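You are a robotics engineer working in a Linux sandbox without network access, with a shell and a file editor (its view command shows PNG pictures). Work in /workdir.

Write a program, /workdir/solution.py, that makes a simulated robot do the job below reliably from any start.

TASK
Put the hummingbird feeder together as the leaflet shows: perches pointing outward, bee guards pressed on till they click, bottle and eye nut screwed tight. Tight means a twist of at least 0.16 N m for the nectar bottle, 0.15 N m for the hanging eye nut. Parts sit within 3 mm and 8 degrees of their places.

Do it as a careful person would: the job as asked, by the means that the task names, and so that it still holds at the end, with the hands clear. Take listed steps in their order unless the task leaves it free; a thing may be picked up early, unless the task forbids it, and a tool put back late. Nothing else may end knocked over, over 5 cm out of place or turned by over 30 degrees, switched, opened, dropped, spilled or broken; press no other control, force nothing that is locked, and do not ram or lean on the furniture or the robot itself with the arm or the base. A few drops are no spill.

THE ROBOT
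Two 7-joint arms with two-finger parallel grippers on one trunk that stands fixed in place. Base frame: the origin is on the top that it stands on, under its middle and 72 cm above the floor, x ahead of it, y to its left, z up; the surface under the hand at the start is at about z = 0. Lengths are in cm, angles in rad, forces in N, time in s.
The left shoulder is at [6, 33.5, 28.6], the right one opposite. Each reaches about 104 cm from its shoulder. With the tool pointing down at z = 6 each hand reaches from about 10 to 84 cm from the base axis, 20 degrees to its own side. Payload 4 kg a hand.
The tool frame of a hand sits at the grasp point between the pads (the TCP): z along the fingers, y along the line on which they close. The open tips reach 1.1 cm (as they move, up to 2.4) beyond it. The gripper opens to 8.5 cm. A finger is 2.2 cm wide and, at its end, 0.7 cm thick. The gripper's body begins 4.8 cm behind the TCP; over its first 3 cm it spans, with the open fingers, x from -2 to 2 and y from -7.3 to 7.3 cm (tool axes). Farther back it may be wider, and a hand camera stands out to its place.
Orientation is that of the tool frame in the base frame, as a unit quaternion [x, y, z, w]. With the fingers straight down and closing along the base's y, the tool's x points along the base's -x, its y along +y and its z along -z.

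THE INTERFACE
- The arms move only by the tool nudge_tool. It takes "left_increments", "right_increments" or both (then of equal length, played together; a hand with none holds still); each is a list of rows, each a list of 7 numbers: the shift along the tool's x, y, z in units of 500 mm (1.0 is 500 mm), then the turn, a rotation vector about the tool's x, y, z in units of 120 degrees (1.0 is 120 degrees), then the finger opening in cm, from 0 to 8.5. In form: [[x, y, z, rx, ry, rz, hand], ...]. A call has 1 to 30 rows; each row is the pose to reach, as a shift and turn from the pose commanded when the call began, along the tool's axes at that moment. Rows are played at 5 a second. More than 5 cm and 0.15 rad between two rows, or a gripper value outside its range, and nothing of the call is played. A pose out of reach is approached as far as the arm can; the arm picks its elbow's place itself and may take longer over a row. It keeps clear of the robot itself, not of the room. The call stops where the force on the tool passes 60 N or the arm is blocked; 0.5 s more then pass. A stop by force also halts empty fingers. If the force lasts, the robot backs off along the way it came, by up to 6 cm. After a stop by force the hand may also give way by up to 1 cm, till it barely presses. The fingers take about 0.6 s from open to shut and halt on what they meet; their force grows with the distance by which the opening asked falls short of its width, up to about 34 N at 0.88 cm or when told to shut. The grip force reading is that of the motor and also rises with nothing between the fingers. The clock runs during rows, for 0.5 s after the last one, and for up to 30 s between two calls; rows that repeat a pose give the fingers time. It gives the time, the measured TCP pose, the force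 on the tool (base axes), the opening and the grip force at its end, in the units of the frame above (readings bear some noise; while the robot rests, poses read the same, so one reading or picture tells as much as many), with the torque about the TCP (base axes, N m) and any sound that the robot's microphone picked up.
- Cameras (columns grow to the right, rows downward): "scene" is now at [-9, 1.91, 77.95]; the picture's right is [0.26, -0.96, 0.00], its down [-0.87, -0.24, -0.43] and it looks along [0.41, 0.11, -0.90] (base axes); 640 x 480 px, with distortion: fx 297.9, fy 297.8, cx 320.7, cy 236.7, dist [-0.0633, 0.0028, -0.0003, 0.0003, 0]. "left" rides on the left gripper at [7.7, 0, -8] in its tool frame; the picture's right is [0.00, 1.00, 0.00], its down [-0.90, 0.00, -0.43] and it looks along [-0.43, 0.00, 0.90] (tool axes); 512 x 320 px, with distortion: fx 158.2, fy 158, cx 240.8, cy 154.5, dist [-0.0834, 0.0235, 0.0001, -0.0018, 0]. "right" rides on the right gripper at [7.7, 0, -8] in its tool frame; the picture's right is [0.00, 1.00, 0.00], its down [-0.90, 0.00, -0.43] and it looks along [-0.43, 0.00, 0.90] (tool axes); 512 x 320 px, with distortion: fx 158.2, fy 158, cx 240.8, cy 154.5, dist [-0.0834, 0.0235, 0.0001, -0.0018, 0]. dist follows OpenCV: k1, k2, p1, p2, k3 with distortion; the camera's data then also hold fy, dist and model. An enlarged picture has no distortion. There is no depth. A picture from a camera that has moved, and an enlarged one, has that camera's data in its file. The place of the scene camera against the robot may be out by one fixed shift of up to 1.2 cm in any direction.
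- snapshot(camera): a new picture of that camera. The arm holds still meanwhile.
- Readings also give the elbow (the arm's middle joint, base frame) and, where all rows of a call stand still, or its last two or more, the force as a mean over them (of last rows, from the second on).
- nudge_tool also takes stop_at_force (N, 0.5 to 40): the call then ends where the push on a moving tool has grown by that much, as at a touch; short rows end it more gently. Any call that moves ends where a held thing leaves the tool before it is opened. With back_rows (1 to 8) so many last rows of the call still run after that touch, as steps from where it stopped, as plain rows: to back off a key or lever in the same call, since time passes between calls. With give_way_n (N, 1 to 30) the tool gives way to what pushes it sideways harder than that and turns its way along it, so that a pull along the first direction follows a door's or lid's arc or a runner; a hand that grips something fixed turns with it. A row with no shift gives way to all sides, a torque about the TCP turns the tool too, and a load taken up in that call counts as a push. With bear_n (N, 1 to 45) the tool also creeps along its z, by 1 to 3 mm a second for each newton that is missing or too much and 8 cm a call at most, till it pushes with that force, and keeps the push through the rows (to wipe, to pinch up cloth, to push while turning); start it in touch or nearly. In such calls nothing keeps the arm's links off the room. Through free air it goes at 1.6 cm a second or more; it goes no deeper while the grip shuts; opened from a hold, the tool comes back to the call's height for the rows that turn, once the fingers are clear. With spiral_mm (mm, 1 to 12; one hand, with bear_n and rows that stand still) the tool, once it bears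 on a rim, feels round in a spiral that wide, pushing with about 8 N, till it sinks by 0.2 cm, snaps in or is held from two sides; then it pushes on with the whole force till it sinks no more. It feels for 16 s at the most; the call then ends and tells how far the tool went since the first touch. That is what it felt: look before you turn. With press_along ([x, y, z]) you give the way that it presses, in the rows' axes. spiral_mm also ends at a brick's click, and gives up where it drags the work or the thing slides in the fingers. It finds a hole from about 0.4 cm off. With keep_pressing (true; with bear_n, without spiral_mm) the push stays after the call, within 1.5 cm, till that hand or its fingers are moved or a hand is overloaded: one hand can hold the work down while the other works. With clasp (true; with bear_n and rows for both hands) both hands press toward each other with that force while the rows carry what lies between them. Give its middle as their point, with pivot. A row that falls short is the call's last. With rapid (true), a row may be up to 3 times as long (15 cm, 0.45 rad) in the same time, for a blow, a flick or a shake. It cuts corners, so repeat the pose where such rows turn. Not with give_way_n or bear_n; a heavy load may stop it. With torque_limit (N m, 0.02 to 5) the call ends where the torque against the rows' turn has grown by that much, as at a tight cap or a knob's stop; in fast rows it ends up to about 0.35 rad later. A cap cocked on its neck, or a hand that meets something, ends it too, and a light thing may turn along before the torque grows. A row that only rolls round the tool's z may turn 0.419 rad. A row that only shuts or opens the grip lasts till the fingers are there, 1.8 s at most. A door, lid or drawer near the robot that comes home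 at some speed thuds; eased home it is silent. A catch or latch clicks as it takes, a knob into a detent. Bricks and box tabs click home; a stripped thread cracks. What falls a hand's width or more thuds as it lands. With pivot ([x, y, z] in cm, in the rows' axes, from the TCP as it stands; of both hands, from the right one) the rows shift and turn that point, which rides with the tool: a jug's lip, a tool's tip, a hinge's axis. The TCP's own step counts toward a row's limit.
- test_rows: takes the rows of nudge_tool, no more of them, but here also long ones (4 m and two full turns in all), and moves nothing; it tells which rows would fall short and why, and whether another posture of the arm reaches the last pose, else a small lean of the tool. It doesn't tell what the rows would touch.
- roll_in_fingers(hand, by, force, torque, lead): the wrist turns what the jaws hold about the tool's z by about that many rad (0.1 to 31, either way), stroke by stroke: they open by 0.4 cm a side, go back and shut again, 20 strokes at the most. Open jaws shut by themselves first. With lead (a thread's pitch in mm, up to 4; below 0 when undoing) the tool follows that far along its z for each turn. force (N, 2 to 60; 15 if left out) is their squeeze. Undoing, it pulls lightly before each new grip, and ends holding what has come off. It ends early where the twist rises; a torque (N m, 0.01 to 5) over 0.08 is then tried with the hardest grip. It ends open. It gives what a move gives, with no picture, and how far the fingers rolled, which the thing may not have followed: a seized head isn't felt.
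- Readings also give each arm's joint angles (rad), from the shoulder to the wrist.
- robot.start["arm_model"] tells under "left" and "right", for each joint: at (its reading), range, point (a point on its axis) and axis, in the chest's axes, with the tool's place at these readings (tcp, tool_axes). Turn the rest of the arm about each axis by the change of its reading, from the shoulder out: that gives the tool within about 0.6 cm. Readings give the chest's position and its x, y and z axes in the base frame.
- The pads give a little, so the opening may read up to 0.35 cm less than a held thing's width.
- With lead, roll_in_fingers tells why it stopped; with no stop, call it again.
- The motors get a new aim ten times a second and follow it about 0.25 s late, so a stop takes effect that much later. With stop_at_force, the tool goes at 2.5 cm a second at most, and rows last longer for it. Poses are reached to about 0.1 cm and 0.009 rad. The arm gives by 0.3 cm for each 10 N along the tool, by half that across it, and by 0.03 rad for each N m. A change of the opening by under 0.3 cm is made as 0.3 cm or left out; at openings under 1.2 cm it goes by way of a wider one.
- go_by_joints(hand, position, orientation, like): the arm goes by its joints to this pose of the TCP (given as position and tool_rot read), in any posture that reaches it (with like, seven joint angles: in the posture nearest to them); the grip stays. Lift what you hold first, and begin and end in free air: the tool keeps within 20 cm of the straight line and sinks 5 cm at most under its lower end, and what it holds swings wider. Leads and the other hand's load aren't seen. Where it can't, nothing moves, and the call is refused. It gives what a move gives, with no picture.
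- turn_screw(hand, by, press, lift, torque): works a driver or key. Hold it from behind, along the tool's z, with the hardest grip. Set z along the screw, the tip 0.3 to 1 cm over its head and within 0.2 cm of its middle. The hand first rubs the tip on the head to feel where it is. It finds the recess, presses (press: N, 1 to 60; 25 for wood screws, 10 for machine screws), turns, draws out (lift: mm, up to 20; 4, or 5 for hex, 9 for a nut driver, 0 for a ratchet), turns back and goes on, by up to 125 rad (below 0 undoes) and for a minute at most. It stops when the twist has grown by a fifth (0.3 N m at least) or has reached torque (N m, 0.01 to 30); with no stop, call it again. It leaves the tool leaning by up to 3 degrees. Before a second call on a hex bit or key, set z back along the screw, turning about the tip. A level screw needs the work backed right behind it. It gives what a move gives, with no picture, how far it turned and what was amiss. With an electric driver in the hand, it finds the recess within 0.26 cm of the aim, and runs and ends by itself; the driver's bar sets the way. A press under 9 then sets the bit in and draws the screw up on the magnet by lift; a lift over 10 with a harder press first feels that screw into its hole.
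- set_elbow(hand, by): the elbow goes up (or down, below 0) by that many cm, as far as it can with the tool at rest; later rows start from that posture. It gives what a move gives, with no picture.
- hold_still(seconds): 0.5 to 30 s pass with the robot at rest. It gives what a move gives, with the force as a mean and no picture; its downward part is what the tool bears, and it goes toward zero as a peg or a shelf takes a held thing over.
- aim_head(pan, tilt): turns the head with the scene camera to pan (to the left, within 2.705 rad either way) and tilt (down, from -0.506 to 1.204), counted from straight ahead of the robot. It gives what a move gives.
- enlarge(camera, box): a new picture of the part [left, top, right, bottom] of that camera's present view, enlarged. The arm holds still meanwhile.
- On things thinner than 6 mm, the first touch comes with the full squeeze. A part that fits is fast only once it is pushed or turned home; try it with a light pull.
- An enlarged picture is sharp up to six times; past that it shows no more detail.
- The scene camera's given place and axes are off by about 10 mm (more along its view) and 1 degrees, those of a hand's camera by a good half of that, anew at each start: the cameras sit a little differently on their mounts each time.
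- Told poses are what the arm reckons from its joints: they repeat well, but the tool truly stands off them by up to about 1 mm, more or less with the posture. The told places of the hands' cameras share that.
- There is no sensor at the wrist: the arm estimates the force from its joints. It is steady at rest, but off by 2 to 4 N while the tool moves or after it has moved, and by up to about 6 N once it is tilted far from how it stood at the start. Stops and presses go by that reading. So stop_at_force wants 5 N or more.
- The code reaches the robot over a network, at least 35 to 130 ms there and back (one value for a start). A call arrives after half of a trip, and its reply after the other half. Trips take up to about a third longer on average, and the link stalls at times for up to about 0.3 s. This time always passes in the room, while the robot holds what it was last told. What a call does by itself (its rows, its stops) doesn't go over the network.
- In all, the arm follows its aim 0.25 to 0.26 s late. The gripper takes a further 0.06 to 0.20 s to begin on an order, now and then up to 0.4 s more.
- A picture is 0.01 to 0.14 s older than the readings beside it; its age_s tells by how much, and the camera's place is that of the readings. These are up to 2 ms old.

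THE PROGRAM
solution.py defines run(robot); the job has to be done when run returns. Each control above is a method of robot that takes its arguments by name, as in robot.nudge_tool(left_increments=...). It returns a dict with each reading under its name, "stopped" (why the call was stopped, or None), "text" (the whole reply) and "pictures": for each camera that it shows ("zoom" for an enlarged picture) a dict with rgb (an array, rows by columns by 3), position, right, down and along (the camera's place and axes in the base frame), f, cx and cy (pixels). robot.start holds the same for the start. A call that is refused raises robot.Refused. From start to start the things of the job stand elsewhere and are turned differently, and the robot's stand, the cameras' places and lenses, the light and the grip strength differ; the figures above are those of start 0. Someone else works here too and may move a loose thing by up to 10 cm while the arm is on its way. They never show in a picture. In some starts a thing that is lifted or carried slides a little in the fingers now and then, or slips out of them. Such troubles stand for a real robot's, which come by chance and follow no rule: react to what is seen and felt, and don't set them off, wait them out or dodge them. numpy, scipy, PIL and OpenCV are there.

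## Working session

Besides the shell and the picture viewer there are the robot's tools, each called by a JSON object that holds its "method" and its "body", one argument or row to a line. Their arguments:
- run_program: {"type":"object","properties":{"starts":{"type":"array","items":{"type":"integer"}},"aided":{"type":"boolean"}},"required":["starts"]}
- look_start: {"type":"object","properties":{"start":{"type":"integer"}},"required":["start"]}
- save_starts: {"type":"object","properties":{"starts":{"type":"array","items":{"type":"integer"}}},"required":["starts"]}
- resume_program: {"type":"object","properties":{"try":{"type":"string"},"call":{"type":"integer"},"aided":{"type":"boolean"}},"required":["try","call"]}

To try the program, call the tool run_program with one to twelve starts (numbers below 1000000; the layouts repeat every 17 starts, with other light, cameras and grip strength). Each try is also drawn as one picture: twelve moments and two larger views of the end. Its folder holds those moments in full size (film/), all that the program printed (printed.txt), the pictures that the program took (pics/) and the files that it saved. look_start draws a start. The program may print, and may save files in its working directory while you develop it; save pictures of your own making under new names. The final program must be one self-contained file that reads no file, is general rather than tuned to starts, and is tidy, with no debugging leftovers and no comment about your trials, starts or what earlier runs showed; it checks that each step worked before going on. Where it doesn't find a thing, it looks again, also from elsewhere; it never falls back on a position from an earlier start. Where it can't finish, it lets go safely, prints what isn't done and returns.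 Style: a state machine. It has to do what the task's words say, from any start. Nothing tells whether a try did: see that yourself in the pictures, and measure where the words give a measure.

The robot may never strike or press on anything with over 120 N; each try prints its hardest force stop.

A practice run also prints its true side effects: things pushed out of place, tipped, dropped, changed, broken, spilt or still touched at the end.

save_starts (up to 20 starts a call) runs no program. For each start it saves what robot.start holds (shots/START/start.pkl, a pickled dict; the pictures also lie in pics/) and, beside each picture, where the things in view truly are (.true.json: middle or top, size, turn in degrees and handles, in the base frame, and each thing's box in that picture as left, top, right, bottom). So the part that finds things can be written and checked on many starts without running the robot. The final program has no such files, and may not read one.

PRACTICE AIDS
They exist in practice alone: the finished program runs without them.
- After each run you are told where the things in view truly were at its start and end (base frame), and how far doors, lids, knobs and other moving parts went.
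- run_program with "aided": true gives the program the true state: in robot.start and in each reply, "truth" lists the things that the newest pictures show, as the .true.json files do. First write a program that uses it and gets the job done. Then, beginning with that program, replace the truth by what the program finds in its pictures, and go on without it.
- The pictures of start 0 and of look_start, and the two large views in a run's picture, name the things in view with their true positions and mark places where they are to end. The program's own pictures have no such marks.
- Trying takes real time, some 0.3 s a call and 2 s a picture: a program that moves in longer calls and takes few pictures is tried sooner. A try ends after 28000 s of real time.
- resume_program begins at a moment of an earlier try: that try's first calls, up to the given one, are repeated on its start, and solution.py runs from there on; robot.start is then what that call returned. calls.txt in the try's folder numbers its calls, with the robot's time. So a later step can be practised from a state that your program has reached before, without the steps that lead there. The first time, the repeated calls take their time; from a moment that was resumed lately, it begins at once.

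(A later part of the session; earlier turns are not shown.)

```bash
cd /workdir && wc -l src/*.py && cat build.py && cat tmp/devtail.py && ls runs | tail -20
```

```text
   123 src/a_frames.py
   104 src/b_solids.py
   190 src/c_parts.py
   176 src/d_kin.py
   400 src/e_vision.py
   345 src/f_finding.py
   197 src/g_robot.py
   177 src/h_world.py
   341 src/i_plan.py
   620 src/j_job.py
  2673 total
"""build.py [final] [extra files...] [resume RUN CP]"""
import sys,pickle,base64,zlib
from dev import source
a=sys.argv[1:]; s=source()
if 'final' not in a:
    s+=open('tmp/devtail.py').read()
    for f in a:
        if f.endswith('.py'): s+='\n'+open(f).read()
    if 'resume' in a:
        i=a.index('resume'); n,name,b=pickle.load(open(f'runs/{a[i+1]}/log.pkl','rb'))[1][int(a[i+2])]
        s+=f'\nRESUME=({n},{name!r},{base64.b64encode(zlib.compress(b))!r})\n'; print('resume at call',n,name)
compile(s,'solution.py','exec'); open('solution.py','w').write(s); print(len(s.splitlines()),'lines')


# ================================================================ DEV HARNESS
import time, pickle, io, sys, traceback, base64, zlib
np.set_printoptions(precision=2,suppress=True,linewidth=200)
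KINDS={k.name:k for k in (*BY_SIZE,BASIN,LEAFLET,TABLE)}
class Pk(pickle.Pickler):
    def persistent_id(s,o):
        if isinstance(o,Kind): return ('kind',o.name)
        if isinstance(o,Step): return ('step',o.kind.name)
        if isinstance(o,Solid):
            for k in KINDS.values():
                if k.solid is o: return ('solid',k.name)
        if isinstance(o,(Spy,View)): return ('none',0)
        if isinstance(o,type) and o.__name__ in ('Job','Body','Arm','World','Pilot','Thing','Eye','Chain','Plan','Goal','Visit'): return ('cls',o.__name__)
class Up(pickle.Unpickler):
    def persistent_load(s,p):
        t,n=p
        return {'kind':lambda:KINDS[n],'solid':lambda:KINDS[n].solid,'step':lambda:[x for x in STEPS if x.kind.name==n][0],'none':lambda:None,'cls':lambda:globals()[n]}[t]()
def dumps(job):
    job.body.reading={k:v for k,v in job.body.reading.items() if k not in('pictures','arm_model','truth')}
    f=io.BytesIO(); Pk(f).dump(job); return f.getvalue()
def loads(b):
    j=Up(io.BytesIO(b)).load()
    for k,v in dict(doubted=None,inspected=False,turned=0.,idle=[]).items(): j.__dict__.setdefault(k,v)
    j.pilot.__dict__.setdefault('misses',0)
    return j
class D: t0=time.time(); job=None; pending=[]; out=None; n=0; log=[]; cps=[]; draw=True
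def say(*a):
    print(*[f'{x:.2f}' if isinstance(x,(float,np.floating)) else x for x in a],file=D.out); D.out.flush()
def overlay(view,things):
    im=view.rgb[:,:,::-1].clip(0,255).astype(np.uint8).copy()
    for b in things:
        if view.local(b.middle)[2]<2 or not view.shows(view.project(b.middle),-b.solid.radius*view.scale(b.middle)): continue
        o=Outline(view,b,[c for c in things if c is not b],500)
        if not len(o.points): continue
        px=o.locate()[1]
        for (x,y),r in zip(np.rint(px).astype(int),o.rim): im[y,x]=(255,0,255) if r else (255,120,0)
        cv2.putText(im,f'{b.kind.name.split()[-1][:2]}{b.score*100:.0f}',tuple(np.clip(px.max(0),10,view.size-[35,3]).astype(int).tolist()),0,.38,(255,0,0),1)
    return im
def flush():
    while D.pending and D.draw:
        n,v=D.pending.pop(0); j=D.job
        try:
            im=overlay(v,j.world.all_but()+[a.load for a in j.body.arms if a.load]+([j.world.table] if j.world.table and not v.screens else []))
            cv2.putText(im,f'{n} {D.state}',(2,12),0,.4,(0,255,255),1); cv2.imwrite(f'v{n:04d}.jpg',im)
        except Exception as e: say('overlay',repr(e))
class Spy:
    def __init__(s,robot): s._r=robot; s.start=robot.start; s.Refused=robot.Refused
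    def __getattr__(s,name):
        def f(**k):
            flush()
            try: r=getattr(s._r,name)(**k)
            except s.Refused as e:
                say('  REFUSED',name,str(e)[:300]); D.log.append((D.n,name,k,str(e))); raise
            D.n+=1
            D.log.append((D.n,name,k,{a:({c:{x:y for x,y in p.items() if x!='rgb'} for c,p in b.items()} if a=='pictures' else b) for a,b in r.items() if a!='truth'}))
            extra={a:b for a,b in r.items() if not a.startswith(('left_','right_','left j','right j','chest','head','stopped in','hardest','stops so')) and a not in('time','text','pictures','stopped','truth')}
            if name!='enlarge' and (r['stopped'] or extra): say('  ',D.n,name,(r['stopped'] or '')[:110],str(extra)[:400] if extra else '')
            return r
        return f
def after(cls,name,fn):
    old=getattr(cls,name)
    def new(*a,**k):
        t=time.process_time(); r=old(*a,**k); fn(r,time.process_time()-t,*a,**k); return r
    setattr(cls,name,new)
def p6(T): return np.r_[T[:3,3],rotvec(T[:3,:3])/DEG]
def att(T): return f'{T[:3,3]} tilt {np.arccos(np.clip(T[2,2],-1,1))/DEG:.0f}'
after(Arm,'photograph',lambda r,t,*a:D.pending.append((D.n,r)))
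after(Body,'overview',lambda r,t,*a:D.pending.append((D.n,r)))
after(Pilot,'transfer',lambda r,t,s,arm,part,goal,skip=(),twist=0:say('   transfer',arm.name,'seat' if goal.step else 'aside',len(skip),twist,t,
      r and f'lean {angle(r.pick.tool[:3,2],-Z)/DEG:.0f}>{angle(r.place.tool[:3,2],-Z)/DEG:.0f} w {r.width} open {r.pick.opening:.1f} {r.place.opening:.1f} to {att(r.end)}'))
def wrapd(cls,name,get,label):
    old=getattr(cls,name)
    def new(*a,**k):
        A=get(*a).copy(); r=old(*a,**k); B=get(*a); say('  ',D.n,name,r,label(A,B,*a)); return r
    setattr(cls,name,new)
dl=lambda A,B:np.r_[B[:3,3]-A[:3,3],rotvec(B[:3,:3]@A[:3,:3].T)/DEG]
wrapd(World,'track',lambda s,v,t,*a:t.pose,lambda A,B,s,v,t,*a:f'{dl(A,B)} z {t.cloud[:,2].min():.2f} s {t.score:.2f}')
after(World,'refit_feeder',lambda r,t,*a:setattr(D,'rf',r[1:]))
wrapd(World,'track_feeder',lambda s,*a:s.basin.pose,lambda A,B,s,*a:f'{dl(A,B)} s {np.array(D.rf)}')
after(World,'refit_feeder',lambda r,t,s,v,o,reach,spread:spread is SLIDING and say('    local',carry(r[0],v.focus[0])-v.focus[0],r[1],r[2]))
def rd(arm,tag):
    say('    ',D.n,tag,'p',arm.pose[:3,3],'q7',arm.q[6],'F',arm.read('contact_force'),'T',np.array2string(arm.read('ft_torque'),precision=3),'w',arm.read('grip_width'))
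def dz(arm):
    j=D.job
    if arm.load and j.plan.goal.step and D.state=='insert': return (arm.pose@arm.hold)[:3,3]-j.seat_near(j.plan.end)[:3,3]
_bear=Arm.bear
def bear(s,force,poses=(),**k):
    a=dz(s); r=_bear(s,force,poses,**k)
    if 'spiral_mm' in k: say('    spiral',a,'->',dz(s))
    return r
Arm.bear=bear
_rel=Arm.release
def release(s,o):
    if dz(s) is not None: say('    release at',dz(s))
    _rel(s,o)
Arm.release=release
_fit=fit
def fit(things,*a,**k):
    _fit(things,*a,**k); D.lastfit=things[0]
after(Job,'is_seated',lambda r,t,s,arm,part:say('  ',D.n,'seated',r,dl(part.pose,part.kind.twin_near(D.lastfit.pose,part.pose)),'s',D.lastfit.score,'seen',D.lastfit.seen))
wrapd(Arm,'measure_load',lambda s,*a:s.hold,lambda A,B,s,*a:f'{dl(A,B)} s {s.load.score:.2f} w {s.read("grip_width")} y {carry(B,s.load.solid.middle)[1]:.2f}')
after(Job,'stroke',lambda r,t,s,arm,span:say('    ',D.n,f'stroke {r:.2f}/{span:.2f} turned {s.turned:.1f} z {s.part.pose[2,3]:.2f} tcp {arm.pose[:3,3]} q7 {arm.q[6]:.2f} idle {s.idle[-1]:.2f} w {arm.width}',s.fast))
after(Job,'measure_twist',lambda r,t,s,arm:say('    ',D.n,'twist',r))
after(Job,'gauge',lambda r,t,s,tool:say('    gauge',r[2,3]-tool[2,3]))
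after(Job,'start_thread',lambda r,t,s,seat:say('    thread',r,s.turned,dz(s.plan.arm),[round(c[3][s.plan.arm.name+'_position'][2],2) for c in D.log[-5:]]))
wrapd(World,'find_feeder',lambda s,*a:s.basin.pose,lambda A,B,s,*a:f'{dl(A,B)}')
def state_line(j,name):
    flush(); D.state=name
    D.cps.append((D.n,name,dumps(j)))
    p=j.part
    say(f'[{len(D.cps)-1}] #{D.n} t={j.body.reading["time"]:.0f} cpu={time.process_time():.0f} w={time.time()-D.t0:.0f} {name}',f'{p.kind.name} {att(p.pose)} s {p.score:.2f}' if p and name in('look','make_plan') else '')
def save():
    pickle.dump((D.log,D.cps),open('log.pkl','wb'))
def devrun(j,state):
    while state:
        state_line(j,state.__name__)
        if state.__name__=='choose': save()
        try: state=state()
        except (Trouble, ValueError, IndexError, cv2.error) as e:
            say('TROUBLE',e if isinstance(e,Trouble) else traceback.format_exc()); print('Trouble:',str(e)[:90])
            j.troubles+=1
            state=j.recover if j.troubles<getattr(D,"most",8) else j.give_up
        if j.body.reading['time']>getattr(D,'limit',2600) or time.time()-D.t0>getattr(D,'wall',4500): say('LIMIT'); print('LIMIT'); break
        if hasattr(D,'stop') and state and D.stop(j,state.__name__): break
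    state_line(j,'end')
RESUME=None
def setup(job): pass
def run(robot):
    D.out=open('log.txt','w'); spy=Spy(robot)
    try:
        if RESUME:
            D.n,name,b=RESUME; job=D.job=loads(zlib.decompress(base64.b64decode(b))); job.body.robot=spy; job.body.reading.update(robot.start)
        else:
            job=D.job=Job(spy); name='survey'
        setup(job); devrun(job,getattr(job,name))
    except Exception:
        say(traceback.format_exc()); print(traceback.format_exc()[-600:])
    save()
011_start0
011_start2
011_start4
011_start6
012_start0
012_start13
012_start2
012_start4
012_start6
012_start9
013_start0
013_start13
013_start4
013_start6
014_start0
014_start13
014_start2
014_start4
014_start6
014_start9
```

```bash
cd /workdir && sed -n 1,420p src/j_job.py
```

```text
# ---------------------------------------------------------------- the job

BEARING, TIGHT = 22.0, 0.25


class Thread:
    """How a part is screwed on: its thread's pitch and length, and where and how wide the fingers take it."""

    def __init__(self, pitch, length, tips, width, opening):
        self.lead, self.travel = pitch / (2 * PI), 2 * PI * length / pitch
        self.width, self.opening = width, opening
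        self.grasp = shift(0, 0, tips + tip_reach(width)) @ pointing(PI / 2)


class Step:
    """A step of the leaflet: the parts' seats in the basin's frame, and how the parts go in.

    entry: how far above its seat a part meets the feeder.
    lean: how far the tool may lean there, in degrees.
    rest: how far above its seat it stands before it is pressed or screwed home.
    """

    def __init__(self, kind, circle, height, entry, lean, rest=0.0, thread=None):
        self.kind, self.entry, self.lean, self.rest, self.thread = kind, entry, lean * DEG, rest, thread
        self.seats = [turn(Z * k * FIFTH) @ shift(circle, 0, height) for k in range(kind.count)]


STEPS = (Step(COVER, 0, 2.0, 2.1, 52),
         Step(FLOWER, TUBE_CIRCLE, 2.4, 1.7, 42),
         Step(GUARD, TUBE_CIRCLE, 3.35, 0.85, 52, 0.2),
         Step(PERCH, SOCKET_CIRCLE, 1.8, 1.2, 40),
         Step(BOTTLE, 0, 2.0, 1.39, 62, 0.9, Thread(0.3, 0.9, 10.9, 5.55, 7.6)),
         Step(MOAT, 0, 15.2, 3.15, 45),
         Step(NUT, 0, 17.3, 1.15, 12, 0.92, Thread(0.15, 0.92, 1.7, 0.47, 3.8)))


class Job:
    """The state machine. Each state is a method that returns the next one, or None at the end."""

    def __init__(self, robot):
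        self.body, self.world = Body(robot), World()
        self.pilot = Pilot(self.body, self.world)
        self.todo = [(step, seat) for step in STEPS for seat in step.seats]
        self.part = self.plan = self.overview = self.doubted = None
        self.errand = self.fast = self.ready = self.inspected = False
        self.count, self.troubles = collections.Counter(), 0
        self.looks = collections.defaultdict(list)
        self.turned, self.idle = 0.0, []

    def run(self, state):
        while state:
            try:
                state = state()
            except (Trouble, ValueError, IndexError, cv2.error) as trouble:
                print("Trouble:", trouble)
                self.troubles += 1
                state = self.recover if self.troubles < 30 else self.give_up if self.troubles < 33 else None

    def tried(self, what):
        """Counts a try, and tells how many there were since the last part went home."""
        self.count[what] += 1
        return self.count[what]

    @property
    def step(self):
        return self.todo[0][0]

    def seats(self):
        """The empty seats of the present step, in the base frame."""
        return [self.world.basin.pose @ seat for step, seat in self.todo if step is self.step]

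    def seat_goal(self):
        return Goal([seat @ twin for seat in self.seats() for twin in self.step.kind.twins], self.step)

    def seat_near(self, pose):
        return self.step.kind.twin_near(min(self.seats(), key=lambda seat: gap(seat, pose)[0]), pose)

    def arms_for(self, *points):
        """The arms, the one that works more easily at the points first."""
        def strain(arm):
            distances = np.array([norm((point - arm.chain.shoulder)[:2]) for point in points])
            return np.sum(np.maximum(np.abs(distances - 49) - 19, 0)) + 0.05 * distances.sum() + 3 * arm.parked

        return sorted(self.body.arms, key=strain)

    def face(self, point, arms, earlier=(), besides=()):
        """Takes the first of the arms that can do so to a view of a point, and returns it."""
        for arm in arms:
            if self.pilot.face(arm, point, earlier, besides):
                return arm
        raise Trouble(f"no camera gets a view of {point.round()}")

    def looks_at(self, point):
        """The camera poses from which a place was looked at before."""
        return self.looks[tuple(np.rint(point[:2] / 8))]

    def sight_feeder(self, arm):
        """Makes sure of the feeder's pose, looking from elsewhere if need be; tells whether the arm stayed put."""
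        basin, others, earlier = self.world.basin, [arm.load] if arm.load else [], []
        if self.world.track_feeder(arm.photograph(basin.middle, 11), others):
            return True
        while not self.world.find_feeder(arm.photograph(basin.middle, 30), others):
            earlier.append(arm.pose @ arm.mount)
            if len(earlier) > 4:
                raise Trouble("the feeder is not to be found")
            self.face(basin.middle + 12 * Z, [arm], earlier, self.world.feeder)
        return not earlier

    # ------------------------------------------------------------ getting to know the table

    def survey(self):
        """Finds the table, the leaflet, the basin and other large things with the scene camera."""
        for arm in self.body.arms:
            self.pilot.park(arm)
        view = self.overview = self.body.overview(0.3 * np.sin(2 * self.troubles))
        table = find_table(view)
        leaflet = table and find_leaflet(view, table)
        if not leaflet:
            raise Trouble("the table or the leaflet is not in view")
        spots = grid(table.middle, 76, 0.7)
        basin = find_basin(view, spots[on_table(table, spots, 6)], [leaflet])
        if not basin or basin.score < 0.3:
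            raise Trouble("the basin is not in view")
        self.world.feeder, self.world.things = [basin], []
        self.world.set_table(table, leaflet, [arm.chain.shoulder for arm in self.body.arms])
        self.world.observe(view, (COVER, BOTTLE, RACK, STAND, MOAT))
        for thing in self.world.all_but():
            thing.doubt = 3.0
        return self.calibrate

    def calibrate(self):
        """Learns how each hand's camera truly sits, from views of the basin."""
        basin, marks = self.world.basin, {thing: thing.middle for thing in self.world.all_but()}
        for arm in self.arms_for(basin.middle)[::-1]:
            views, poses, arm.eye = [], [], Eye()
            for _ in range(4):
                self.face(basin.middle, [arm], [view.pose for view in views], [basin])
                self.body.rest()
                views.append(arm.photograph(basin.middle, 12.5))
                poses.append(sight_basin(views[-1], basin))
                basin.pose = shift(*poses[-1][:2, 3], 0) @ turn(Z * heading(poses[-1]))
            if not calibrate_eye(arm.eye, views, poses, basin):
                raise Trouble("the views of the basin do not agree")
        basin.doubt = 0.1
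        for thing in [thing for thing in self.world.things if thing.kind in (COVER, RACK, STAND, MOAT)]:
            if thing.doubt > 1:
                arm = self.face(thing.middle, self.arms_for(thing.middle), besides=[thing])
                self.world.observe(arm.photograph(thing.middle, max(thing.solid.radius + 3, 11)), (COVER, BOTTLE, RACK, STAND, MOAT))
        pairs = [(self.overview.project(mark), thing.middle) for thing, mark in marks.items()
                 if thing.doubt < 1 and thing in self.world.all_but()]
        aim_eye(self.overview, *map(np.array, zip(*pairs)))
        return self.take_stock

    def take_stock(self):
        """Finds the loose parts in the scene camera's view, now that the hands have shown how it sits."""
        view, self.overview = self.overview, None
        table = find_table(view)
        leaflet = find_leaflet(view, table) or self.world.of(LEAFLET)[0]
        self.world.set_table(table, leaflet, [arm.chain.shoulder for arm in self.body.arms])
        leaflet.doubt, self.ready = 1.0, True
        self.world.things = [thing for thing in self.world.things if thing.doubt < 2 or thing.kind in FURNITURE]
        self.world.observe(view)
        cells = grid(table.middle, 76, 4)
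        self.world.cells = cells[on_table(table, cells, 2)] + 0.5 * Z
        self.world.visits = 0.5 * self.world.in_sight(view, self.world.cells)
        return self.choose

    # ------------------------------------------------------------ one part after the other

    def choose(self):
        """Picks the next part to work on."""
        if not self.todo:
            return self.finish if self.inspected else self.inspect
        if self.tried("choice") > 80 or self.body.reading["time"] > 6000:
            return self.give_up
        if self.doubted is self.step and self.count["choice"] % 5 == 3:
            return self.recheck
        known = self.world.of(self.step.kind)
        if not known:
            return self.resurvey if self.tried("search") % 12 == 4 else self.search
        self.part = min(known, key=lambda part: 15 * part.failures + 0.2 * norm(part.middle - self.world.basin.middle)
                        + 4 * self.arms_for(part.middle, self.world.basin.middle)[0].parked - 10 * (part is self.part))
        self.errand = False
        return self.look

    def resurvey(self):
        """Has another look over the whole table."""
        for arm in self.body.arms:
            self.pilot.park(arm)
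        self.world.observe(self.body.overview(0.4 * np.sin(2 * self.tried("survey") - 2)))
        return self.choose

    def search(self):
        """Looks for a missing part: at patches of its colour first, then wherever the hands have looked least."""
        world, kind = self.world, self.step.kind
        hints = [(len(self.looks_at(spot)), -k) for k, (hinted, spot) in enumerate(world.hints) if hinted.colour == kind.colour]
        if hints and (min(hints)[0] < 2 or self.count["search"] % 2):
            spot, radius = world.hints.pop(-min(hints)[1])[1], 9
        else:
            closeness = np.exp(-(cdist(world.cells, world.cells) / 9) ** 2)
            spot, radius = world.cells[np.argmax(closeness @ 0.1 ** world.visits)], 13
            world.visits[norm(world.cells - spot) < 7] += 0.3
        self.look_about(spot, radius, self.arms_for(spot), self.looks_at(spot))
        return self.choose

    def look_about(self, point, radius, arms, earlier, besides=()):
        """Brings what is known about a place up to date; returns the arm that looked."""
        arm = self.face(point, arms, earlier, besides)
        self.body.rest()
        view = arm.photograph(point, radius)
        self.looks_at(point).append(view.pose)
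        self.world.observe(view)
        return arm

    def look(self):
        """Has a close look at the part and its neighbours, from two sides if its pose is in doubt."""
        part, world, size = self.part, self.world, self.part.solid.radius
        part.doubt = max(part.doubt, 0.4)
        arm = self.look_about(part.middle, max(10, size + 4), self.arms_for(part.middle, world.basin.middle),
                              self.looks_at(part.middle) * bool(part.failures), [part])
        if part not in world.things:
            return self.choose
        if size < 4:
            first, others = arm.photograph(part.middle, size + 2), neighbours(world.all_but(part), part.middle, 12)
            found = recognise(first, part.kind, part.middle, 0.5, others, [part.pose], 5)
            if found.score > 0.8 * GOOD and (part.kind is PERCH or found.score < 0.65 or not lies_flat(found)):
                self.face(found.middle, [arm], [first.pose], [part])
                self.body.rest()
                second = arm.photograph(found.middle, size + 3)
                found = best_of_both(first, second, found, others)
            if found.score < GOOD:
                world.things.remove(part)
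                world.hints.append((part.kind, part.middle))
                return self.choose
            part.pose, part.score, part.doubt = found.pose, found.score, 0.15
        return self.make_plan

    def make_plan(self):
        """Plans to take the part to its seat; failing that, to clear the way or to lay it down more handily."""
        part, pilot, goal = self.part, self.pilot, self.seat_goal()
        arms = self.arms_for(part.middle, self.world.basin.middle)

        def seat(skip=()):
            return None if self.errand else next(filter(None, (pilot.transfer(arm, part, goal, skip) for arm in arms)), None)

        blockers = self.world.riders(part)
        for attempt in (seat, functools.partial(pilot.set_aside, arms, part)):
            if not blockers:
                self.plan = attempt()
                if self.plan:
                    return self.pick
                bold = attempt(self.world.loose)
                blockers = pilot.in_the_way(bold, part) if bold else []
        part.failures += 1
        if not blockers or self.tried("errand") > 15:
            return self.choose
        self.part = min(blockers, key=lambda thing: thing.failures)
        self.errand = self.part.kind is not self.step.kind
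        return self.look

    def pick(self):
        """Goes to the part, makes sure that it is still there, grips it and lifts it."""
        part, plan, arm = self.part, self.plan, self.plan.arm
        arm.grip(plan.pick.opening)
        self.pilot.go(arm, plan.pick.backed)
        self.body.rest()
        planned = part.pose
        there = self.world.track(arm.photograph(part.middle, part.solid.radius + 1), part)
        if not there or np.greater(gap(planned, part.kind.twin_near(part.pose, planned)), (0.45, 0.2)).any():
            part.failures += 1
            return self.choose if self.tried("pick") > 20 else self.make_plan if there else self.look
        part.pose = part.kind.twin_near(part.pose, planned)
        tool = twisted(part, plan.twist) @ plan.grasp
        tips = moved_balls(tool, finger_balls(plan.width))
        tool = shift(Z * max(0.0, part.cloud[:, 2].min() + 0.1 - (tips[:, 2] - tips[:, 3]).min())) @ tool
        arm.line(tool @ shift(0, 0, -2.5))
        if arm.line(tool, 0.3, stop_at_force=9)["stopped"]:
            arm.line(tool @ shift(0, 0, -BACK))
            raise Trouble(f"the fingers met something on the way to the {part.kind.name}")
        arm.grip(0)
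        if not max(plan.width - 0.55, 0.15) < arm.width < plan.width + 0.4:
            arm.grip(plan.pick.opening)
            arm.line(tool @ shift(0, 0, -BACK))
            raise Trouble(f"the grip on the {part.kind.name} is not as planned")
        self.world.things.remove(part)
        arm.take(part, inverse(arm.pose) @ twisted(part, plan.twist))
        self.count["replan"] = 0
        arm.line(shift(Z * LIFT) @ arm.pose)
        return self.carry

    def carry(self):
        """Takes the part to where it hovers near its goal, and checks the grip on it and the goal."""
        part, plan, arm = self.part, self.plan, self.plan.arm
        arm.check_load()
        self.pilot.go(arm, plan.place.raised)
        self.body.rest()
        arm.check_load()
        view = arm.photograph(carry(arm.pose @ arm.hold, part.solid.middle), part.solid.radius + 1)
        seen = arm.measure_load(view, self.world.all_but())
        if not plan.goal.step:
            return self.set_down
        if not seen:
            self.count["replan"] += 3
            return self.replan
        stayed = self.sight_feeder(arm)
        change = gap(self.seat_near(plan.end) @ inverse(arm.hold), plan.place.tool)
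        return self.insert if stayed and np.less(change, (0.7, 0.17)).all() else self.replan

    def replan(self):
        """Plans anew where to take the held part: to a seat if that is still the aim, else to a clear spot."""
        part, plan, arm = self.part, self.plan, self.plan.arm
        part.pose, grasp = plan.pick.tool @ arm.hold, inverse(arm.hold)
        seats = [self.seat_goal()] if self.tried("replan") < 4 and plan.goal.step else []
        for goal in itertools.chain(seats, self.pilot.resting_places(arm, part)):
            place = self.pilot.placing(arm, part.kind, grasp, plan.width, goal, (), arm.q)
            if place and self.pilot.route(arm, arm.q, place.raised, arm.width, arm.cargo):
                self.plan = Plan(arm, grasp, plan.width, 0.0, goal, plan.pick, place)
                return self.carry
        raise Trouble(f"there is no place for the {part.kind.name}")

    def set_down(self):
        """Lowers the part onto the table and lets go."""
        part, plan, arm = self.part, self.plan, self.plan.arm
        tool = part.kind.lowered(plan.end) @ inverse(arm.hold)
        if (gap(tool, plan.place.tool)[1] > 0.2
                or self.world.clearance(moved_balls(tool, hand_balls(arm.width)), self.body.trunk) < -0.05):
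            tool = plan.place.tool
        tips = moved_balls(tool, finger_balls(arm.width))
        height = min(carry(tool @ arm.hold, part.solid.points)[:, 2].min(), (tips[:, 2] - tips[:, 3]).min())
        arm.line(shift(Z * (1.5 - height)) @ tool)
        arm.line(shift(Z * (-0.02 - height)) @ tool, 0.2, stop_at_force=7)
        arm.release(plan.place.opening)
        part.pose, part.doubt, part.failures = part.kind.at_rest(part.pose)[0], 1.0, 0
        self.world.things.append(part)
        return self.choose

    def aim(self, seat):
        """Measures the held part and the opening below it in one picture; returns the tool's pose for the seat."""
        part, arm, world = self.part, self.plan.arm, self.world
        self.body.rest()
        mouth = seat[:3, 3] + Z * (self.step.entry - 0.5)
        view = arm.photograph(mouth + Z * 1.5, min(part.solid.radius + 2.5, 8))
        arm.measure_load(view, world.all_but(), (0,))
        if part.kind is not COVER:
            motion, score, _ = world.refit_feeder(view.focused(mouth, 2.8), [part], 0.4, SLIDING)
            if score > 0.4:
                seat = motion @ seat
        return seat @ inverse(arm.hold)

    def insert(self):
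        """Puts the part on its seat and lets go, aiming anew if it does not get there."""
        part, plan, arm, step = self.part, self.plan, self.plan.arm, self.step
        seat, clicks = self.seat_near(plan.end), self.body.clicks
        self.turned, self.idle = 0.0, []
        for spiral in (3, 4, 5):
            arm.line(shift(Z * (step.entry + 2.5)) @ seat @ inverse(arm.hold))
            if self.start_thread(seat) if part.kind is NUT else self.lower(seat, spiral):
                arm.release(plan.place.opening)
                clicked = part.kind is GUARD and self.body.clicks > clicks
                self.fast = not step.rest
                spin = heading(inverse(seat) @ part.pose) if step.thread else 0.0
                part.pose, part.doubt = seat @ shift(Z * step.rest) @ turn(Z * spin), 0.1
                self.world.feeder.append(part)
                return self.tick if clicked else self.verify
            arm.line(shift(Z * (step.entry + 1)) @ arm.pose, 0.7)
            arm.check_load()
            self.world.track_feeder(arm.photograph(self.world.basin.middle, 11), [part])
            seat = self.seat_near(seat)
        self.count["replan"] += 3
        raise Trouble(f"the {part.kind.name} does not go onto its seat")

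    def lower(self, seat, spiral):
        """Lowers the held part, feeling for the opening if it catches; tells whether it went in."""
        arm, step, clicks = self.plan.arm, self.step, self.body.clicks
        tool = self.aim(seat)
        if step.thread:
            tool = self.gauge(tool)
        caught = tool[2, 3] + min(step.rest + 0.4, (step.rest + step.entry) / 2)
        arm.line(shift(Z * (step.entry + 0.6)) @ tool, 1.0)
        arm.line(shift(Z * (step.rest - 0.4)) @ tool, 0.15, stop_at_force=7)
        arm.check_load()
        if arm.pose[2, 3] > caught:
            arm.bear(9, spiral_mm=spiral)
            arm.ease()
        return arm.pose[2, 3] < caught or self.body.clicks > clicks

    def gauge(self, tool):
        """Touches the rim of the basin's neck with the bottle; returns the tool's pose, corrected in height."""
        arm, entry = self.plan.arm, self.step.entry
        beside = shift(0.75 * unit(tool[:3, 1] * (1, 1, 0))) @ tool
        arm.line(shift(Z * (entry + 0.7)) @ beside, 1.0)
        arm.line(shift(Z * (entry - 0.8)) @ beside, 0.15, stop_at_force=7)
        tool = shift(Z * (arm.pose[2, 3] - tool[2, 3] - entry)) @ tool
        arm.line(shift(Z * 0.5) @ arm.pose, 1.0)
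        return tool

    def start_thread(self, seat):
        """Sets the held nut on its stud and turns it; tells whether the thread drew it down."""
        arm, step = self.plan.arm, self.step
        back, ahead = self.pilot.leeway(arm, arm.q, seat[:3, 3], arm.width, ())
        run_up = min(max(4.5 - ahead, 0), back - 0.6)
        arm.glide(arm.orbit(seat[:3, 3], -run_up))
        tool = self.aim(seat @ turn(Z * run_up))
        arm.line(shift(Z * (step.entry + 0.5)) @ tool, 1.0)
        arm.line(shift(Z * (step.rest - 0.5)) @ tool, 0.15, stop_at_force=7)
        arm.check_load()
        arm.bear(9)
        start, axis = arm.pose, (arm.pose @ arm.hold)[:3, 3]
        for _ in range(2):
            arm.bear(9, arm.orbit(axis, min(ahead + run_up, 4.5) / 2))
        self.turned = arm.rolled_since(start)
        caught = start[2, 3] - arm.pose[2, 3] > 0.4 * step.thread.lead * self.turned
        arm.ease()
        if not caught:
            arm.glide(arm.orbit(axis, -self.turned - 0.6))
            arm.line(shift(Z * 1.2) @ arm.pose, 0.3)
            arm.glide(arm.orbit(axis, run_up + 0.6))
        return caught
```

```bash
cd /workdir && sed -n 420,620p src/j_job.py
```

```text
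        return caught

    def verify(self):
        """Checks in a picture that the part is on its seat, and goes on to fasten it if it needs that."""
        if self.unconfirmed([self.part], 3):
            return self.reject
        return self.tick if self.fast else self.screw if self.step.thread else self.press

    def tick(self):
        """Strikes the part's seat off the list."""
        places = np.array(self.seats())[:, :3, 3]
        nearest = norm(places - self.part.pose[:3, 3]).argmin()
        self.part.pose = frame(self.part.pose[:3, :3], places[nearest])
        del self.todo[nearest]
        self.count.clear()
        self.part = None
        return self.choose

    def unconfirmed(self, parts, views):
        """Those of the feeder's parts that no picture shows on their seats, from here or from other sides."""
        arm, earlier = min(self.body.arms, key=lambda arm: arm.parked), []
        while parts and len(earlier) < views:
            if earlier or arm.parked:
                arm = self.face(parts[0].middle, [arm, arm.other], earlier, parts[:1])
            self.body.rest()
            self.sight_feeder(arm)
            earlier.append(arm.pose @ arm.mount)
            parts = [part for part in parts if not self.is_seated(arm, part)]
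        return parts

    def is_seated(self, arm, part):
        """Whether a picture shows a part of the feeder where it should be."""
        view = arm.photograph(part.middle, part.solid.radius + 1.5)
        trial, others = Thing(part.kind, part.pose), self.world.all_but(part)
        view = view.around(part.middle, part.solid.radius + 1, 60 / part.solid.radius + 10)
        slide(view, trial, 0.3, others)
        fit([trial.expect(SNUG)], [view], reaches_for(view, trial, 0.2), others)
        distance, twist = gap(part.kind.twin_near(trial.pose, part.pose), part.pose)
        return trial.score > 0.4 and trial.seen > 0.25 and distance < 0.4 and twist < 9 * DEG

    def reject(self):
        """Counts a part that is not properly on its seat among the loose ones again."""
        part, self.doubted = self.part, self.step
        self.world.feeder.remove(part)
        self.world.things.append(part)
        self.world.hints.append((part.kind, part.middle))
        part.doubt, part.failures = 0.45, part.failures + 1
        return self.look

    def recheck(self):
        """Looks whether a seat that counts as empty has its part after all."""
        world, step, middle = self.world, self.step, self.world.basin.middle
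        arm = self.face(middle, self.arms_for(middle), self.looks_at(middle), world.feeder)
        self.looks_at(middle).append(arm.pose @ arm.mount)
        self.body.rest()
        self.sight_feeder(arm)
        for seat in self.seats():
            part = Thing(step.kind, seat @ shift(Z * step.rest))
            if self.is_seated(arm, part):
                world.things = [thing for thing in world.things if not clashes(thing, [part])]
                world.feeder.append(part)
                self.part, self.fast = part, not step.rest
                return self.verify
        return self.choose

    def press(self):
        """Pushes a bee guard home with the shut finger tips; if it does not click, once more and harder."""
        part, clicks, again = self.part, self.body.clicks, self.tried("press") > 1
        top = shift(part.pose[:3, 3] + Z * (part.solid.high[2] + tip_reach(0)))
        tools = [top @ pointing(k * PI / 4) for k in range(8)]
        arm, tool = self.pilot.stand_over(self.arms_for(part.middle), tools, 0, [part], 4)
        self.body.rest()
        before = part.middle
        self.world.track_feeder(arm.photograph(self.world.basin.middle, 11))
        tool = shift(part.middle - before) @ tool
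        arm.line(shift(Z * 0.6) @ tool, 1.0)
        arm.bear(38 if again else 28, [arm.pose] * 12)
        arm.line(shift(Z * BACK) @ tool)
        arm.grip(3)
        self.fast = again
        return self.tick if self.body.clicks > clicks else self.verify

    def screw(self):
        """Turns the part by half turns until it is tight."""
        part, thread, before = self.part, self.step.thread, self.part.pose
        tools = [part.pose @ twin @ thread.grasp for twin in part.kind.twins]
        arm, tool = self.pilot.stand_over(self.arms_for(part.middle), tools, thread.opening, [part], 8, PI + 0.3)
        self.body.rest()
        if self.tried("stand") % 3 and not (self.sight_feeder(arm) and gap(before, part.pose)[0] < 1.5):
            return self.screw
        blocked = arm.line(part.pose @ inverse(before) @ tool, 0.5, stop_at_force=9)["stopped"]
        back, ahead = self.pilot.leeway(arm, arm.q, part.pose[:3, 3], thread.opening, [part])
        span = (ahead - back + PI) / 2
        for _ in range(0 if blocked else int(max(thread.travel - self.turned, 0) / PI) + 5):
            if span < 0.5:
                arm.glide(arm.roll(-PI))
                span += PI
            rise = (part.pose @ thread.grasp)[2, 3] - arm.pose[2, 3]
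            if abs(rise) > 0.15:
                arm.line(shift(Z * rise) @ arm.pose)
            arm.grip(0)
            gripped = abs(arm.width - thread.width) < 0.4
            if gripped:
                span -= self.stroke(arm, span)
            arm.grip(thread.opening)
            if self.fast or not gripped:
                break
        arm.line(shift(Z * 8) @ arm.pose)
        if not self.fast:
            raise Trouble(f"the {part.kind.name} could not be screwed tight")
        self.body.rest()
        self.sight_feeder(arm)
        return self.tick

    def stroke(self, arm, span):
        """Turns the gripped part clockwise by up to `span`, bearing down so that the feeder stays; returns the angle."""
        part, thread = self.part, self.step.thread
        arm.bear(BEARING)
        start, done, tight = arm.pose, 0.0, False
        self.idle.append(arm.twist)
        for _ in range(10):
            free = thread.travel - 1.4 - self.turned - done
            poses = arm.roll(min(span - done, free), 0.25) if free > 0.3 else arm.roll(min(span - done, 0.5), 0.1)
            if arm.bear(BEARING, poses, torque_limit=0.3)["stopped"] or arm.twist > np.mean(self.idle) + TIGHT:
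                tight = self.measure_twist(arm) > TIGHT
            done = arm.rolled_since(start)
            if tight or span - done < 0.3:
                break
        jammed = tight and self.turned + done < thread.travel - PI and self.tried("jam") < 3
        if jammed:
            arm.bear(BEARING, arm.roll(-done, 0.2))
            done = 0.0
        sunk = np.clip(start[2, 3] - arm.pose[2, 3], 0, 1.2 * thread.lead * max(done, 0))
        arm.ease()
        part.pose = part.pose @ shift(-Z * sunk) @ turn(-Z * done)
        self.turned, self.fast = self.turned + done, tight and not jammed
        return done

    def measure_twist(self, arm):
        """The twist that the gripped part holds against a little further turning."""
        twists = []
        arm.bear(BEARING)
        for by in (0.1, 0.04, 0.04):
            arm.bear(BEARING, arm.roll(by, 0.05))
            twists.append(arm.twist)
        return np.mean(twists) - np.mean(self.idle)

    def inspect(self):
        """Looks the finished feeder over, and puts back on the list what is no longer on its seat."""
        world, self.inspected = self.world, True
        missing = self.unconfirmed([part for part in world.feeder if part.kind in (GUARD, PERCH)], 6)
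        self.todo = [(step, seat) for step in STEPS for seat in step.seats for part in missing
                     if part.kind is step.kind and gap(world.basin.pose @ seat, part.pose)[0] < 1]
        world.feeder = [part for part in world.feeder if part not in missing]
        self.doubted = self.step if self.todo else None
        return self.choose

    def recover(self):
        """After trouble: gets the arms clear, and goes on from how things stand."""
        for arm in self.body.arms:
            if arm.lost_load:
                lost, arm.load = arm.load, None
                spot = carry(arm.pose @ arm.hold, lost.solid.middle) * (1, 1, 0) + Z
                self.world.hints.append((lost.kind, spot))
                arm.grip(arm.held_width + 1)
                arm.line(shift(Z * 4) @ arm.pose, stop_at_force=10)
                self.look_about(spot, 14, [arm, arm.other], ())
                return self.choose
            if not arm.load and not arm.opening:
                arm.grip(arm.width + 2)
            if self.pilot.room(arm, arm.q[None], arm.width, arm.cargo, other=arm.other.q)[0] < 0:
                arm.line(shift(Z * 4) @ arm.pose, 0.7, stop_at_force=10)
        if not self.ready:
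            return self.survey
        if any(arm.load for arm in self.body.arms):
            return self.replan
        if self.part in self.world.feeder:
            return self.tick if self.fast and self.step.thread else self.verify
        if self.part:
            self.part.failures += 1
        return self.choose

    def finish(self):
        for arm in self.body.arms:
            self.pilot.park(arm)

    def give_up(self):
        """Lets go safely, gets the hands out of the way and tells what is not done."""
        for arm in self.body.arms:
            with contextlib.suppress(Trouble):
                if arm.load:
                    drop = carry(arm.pose @ arm.hold, arm.load.solid.points)[:, 2].min()
                    arm.line(shift(-Z * drop) @ arm.pose, 0.5, stop_at_force=7)
                    arm.release(min(arm.width + 1.5, OPEN))
                self.pilot.park(arm)
        print("Not done:", ", ".join(step.kind.name for step, _ in self.todo))


def run(robot):
    job = Job(robot)
    job.run(job.survey)
```

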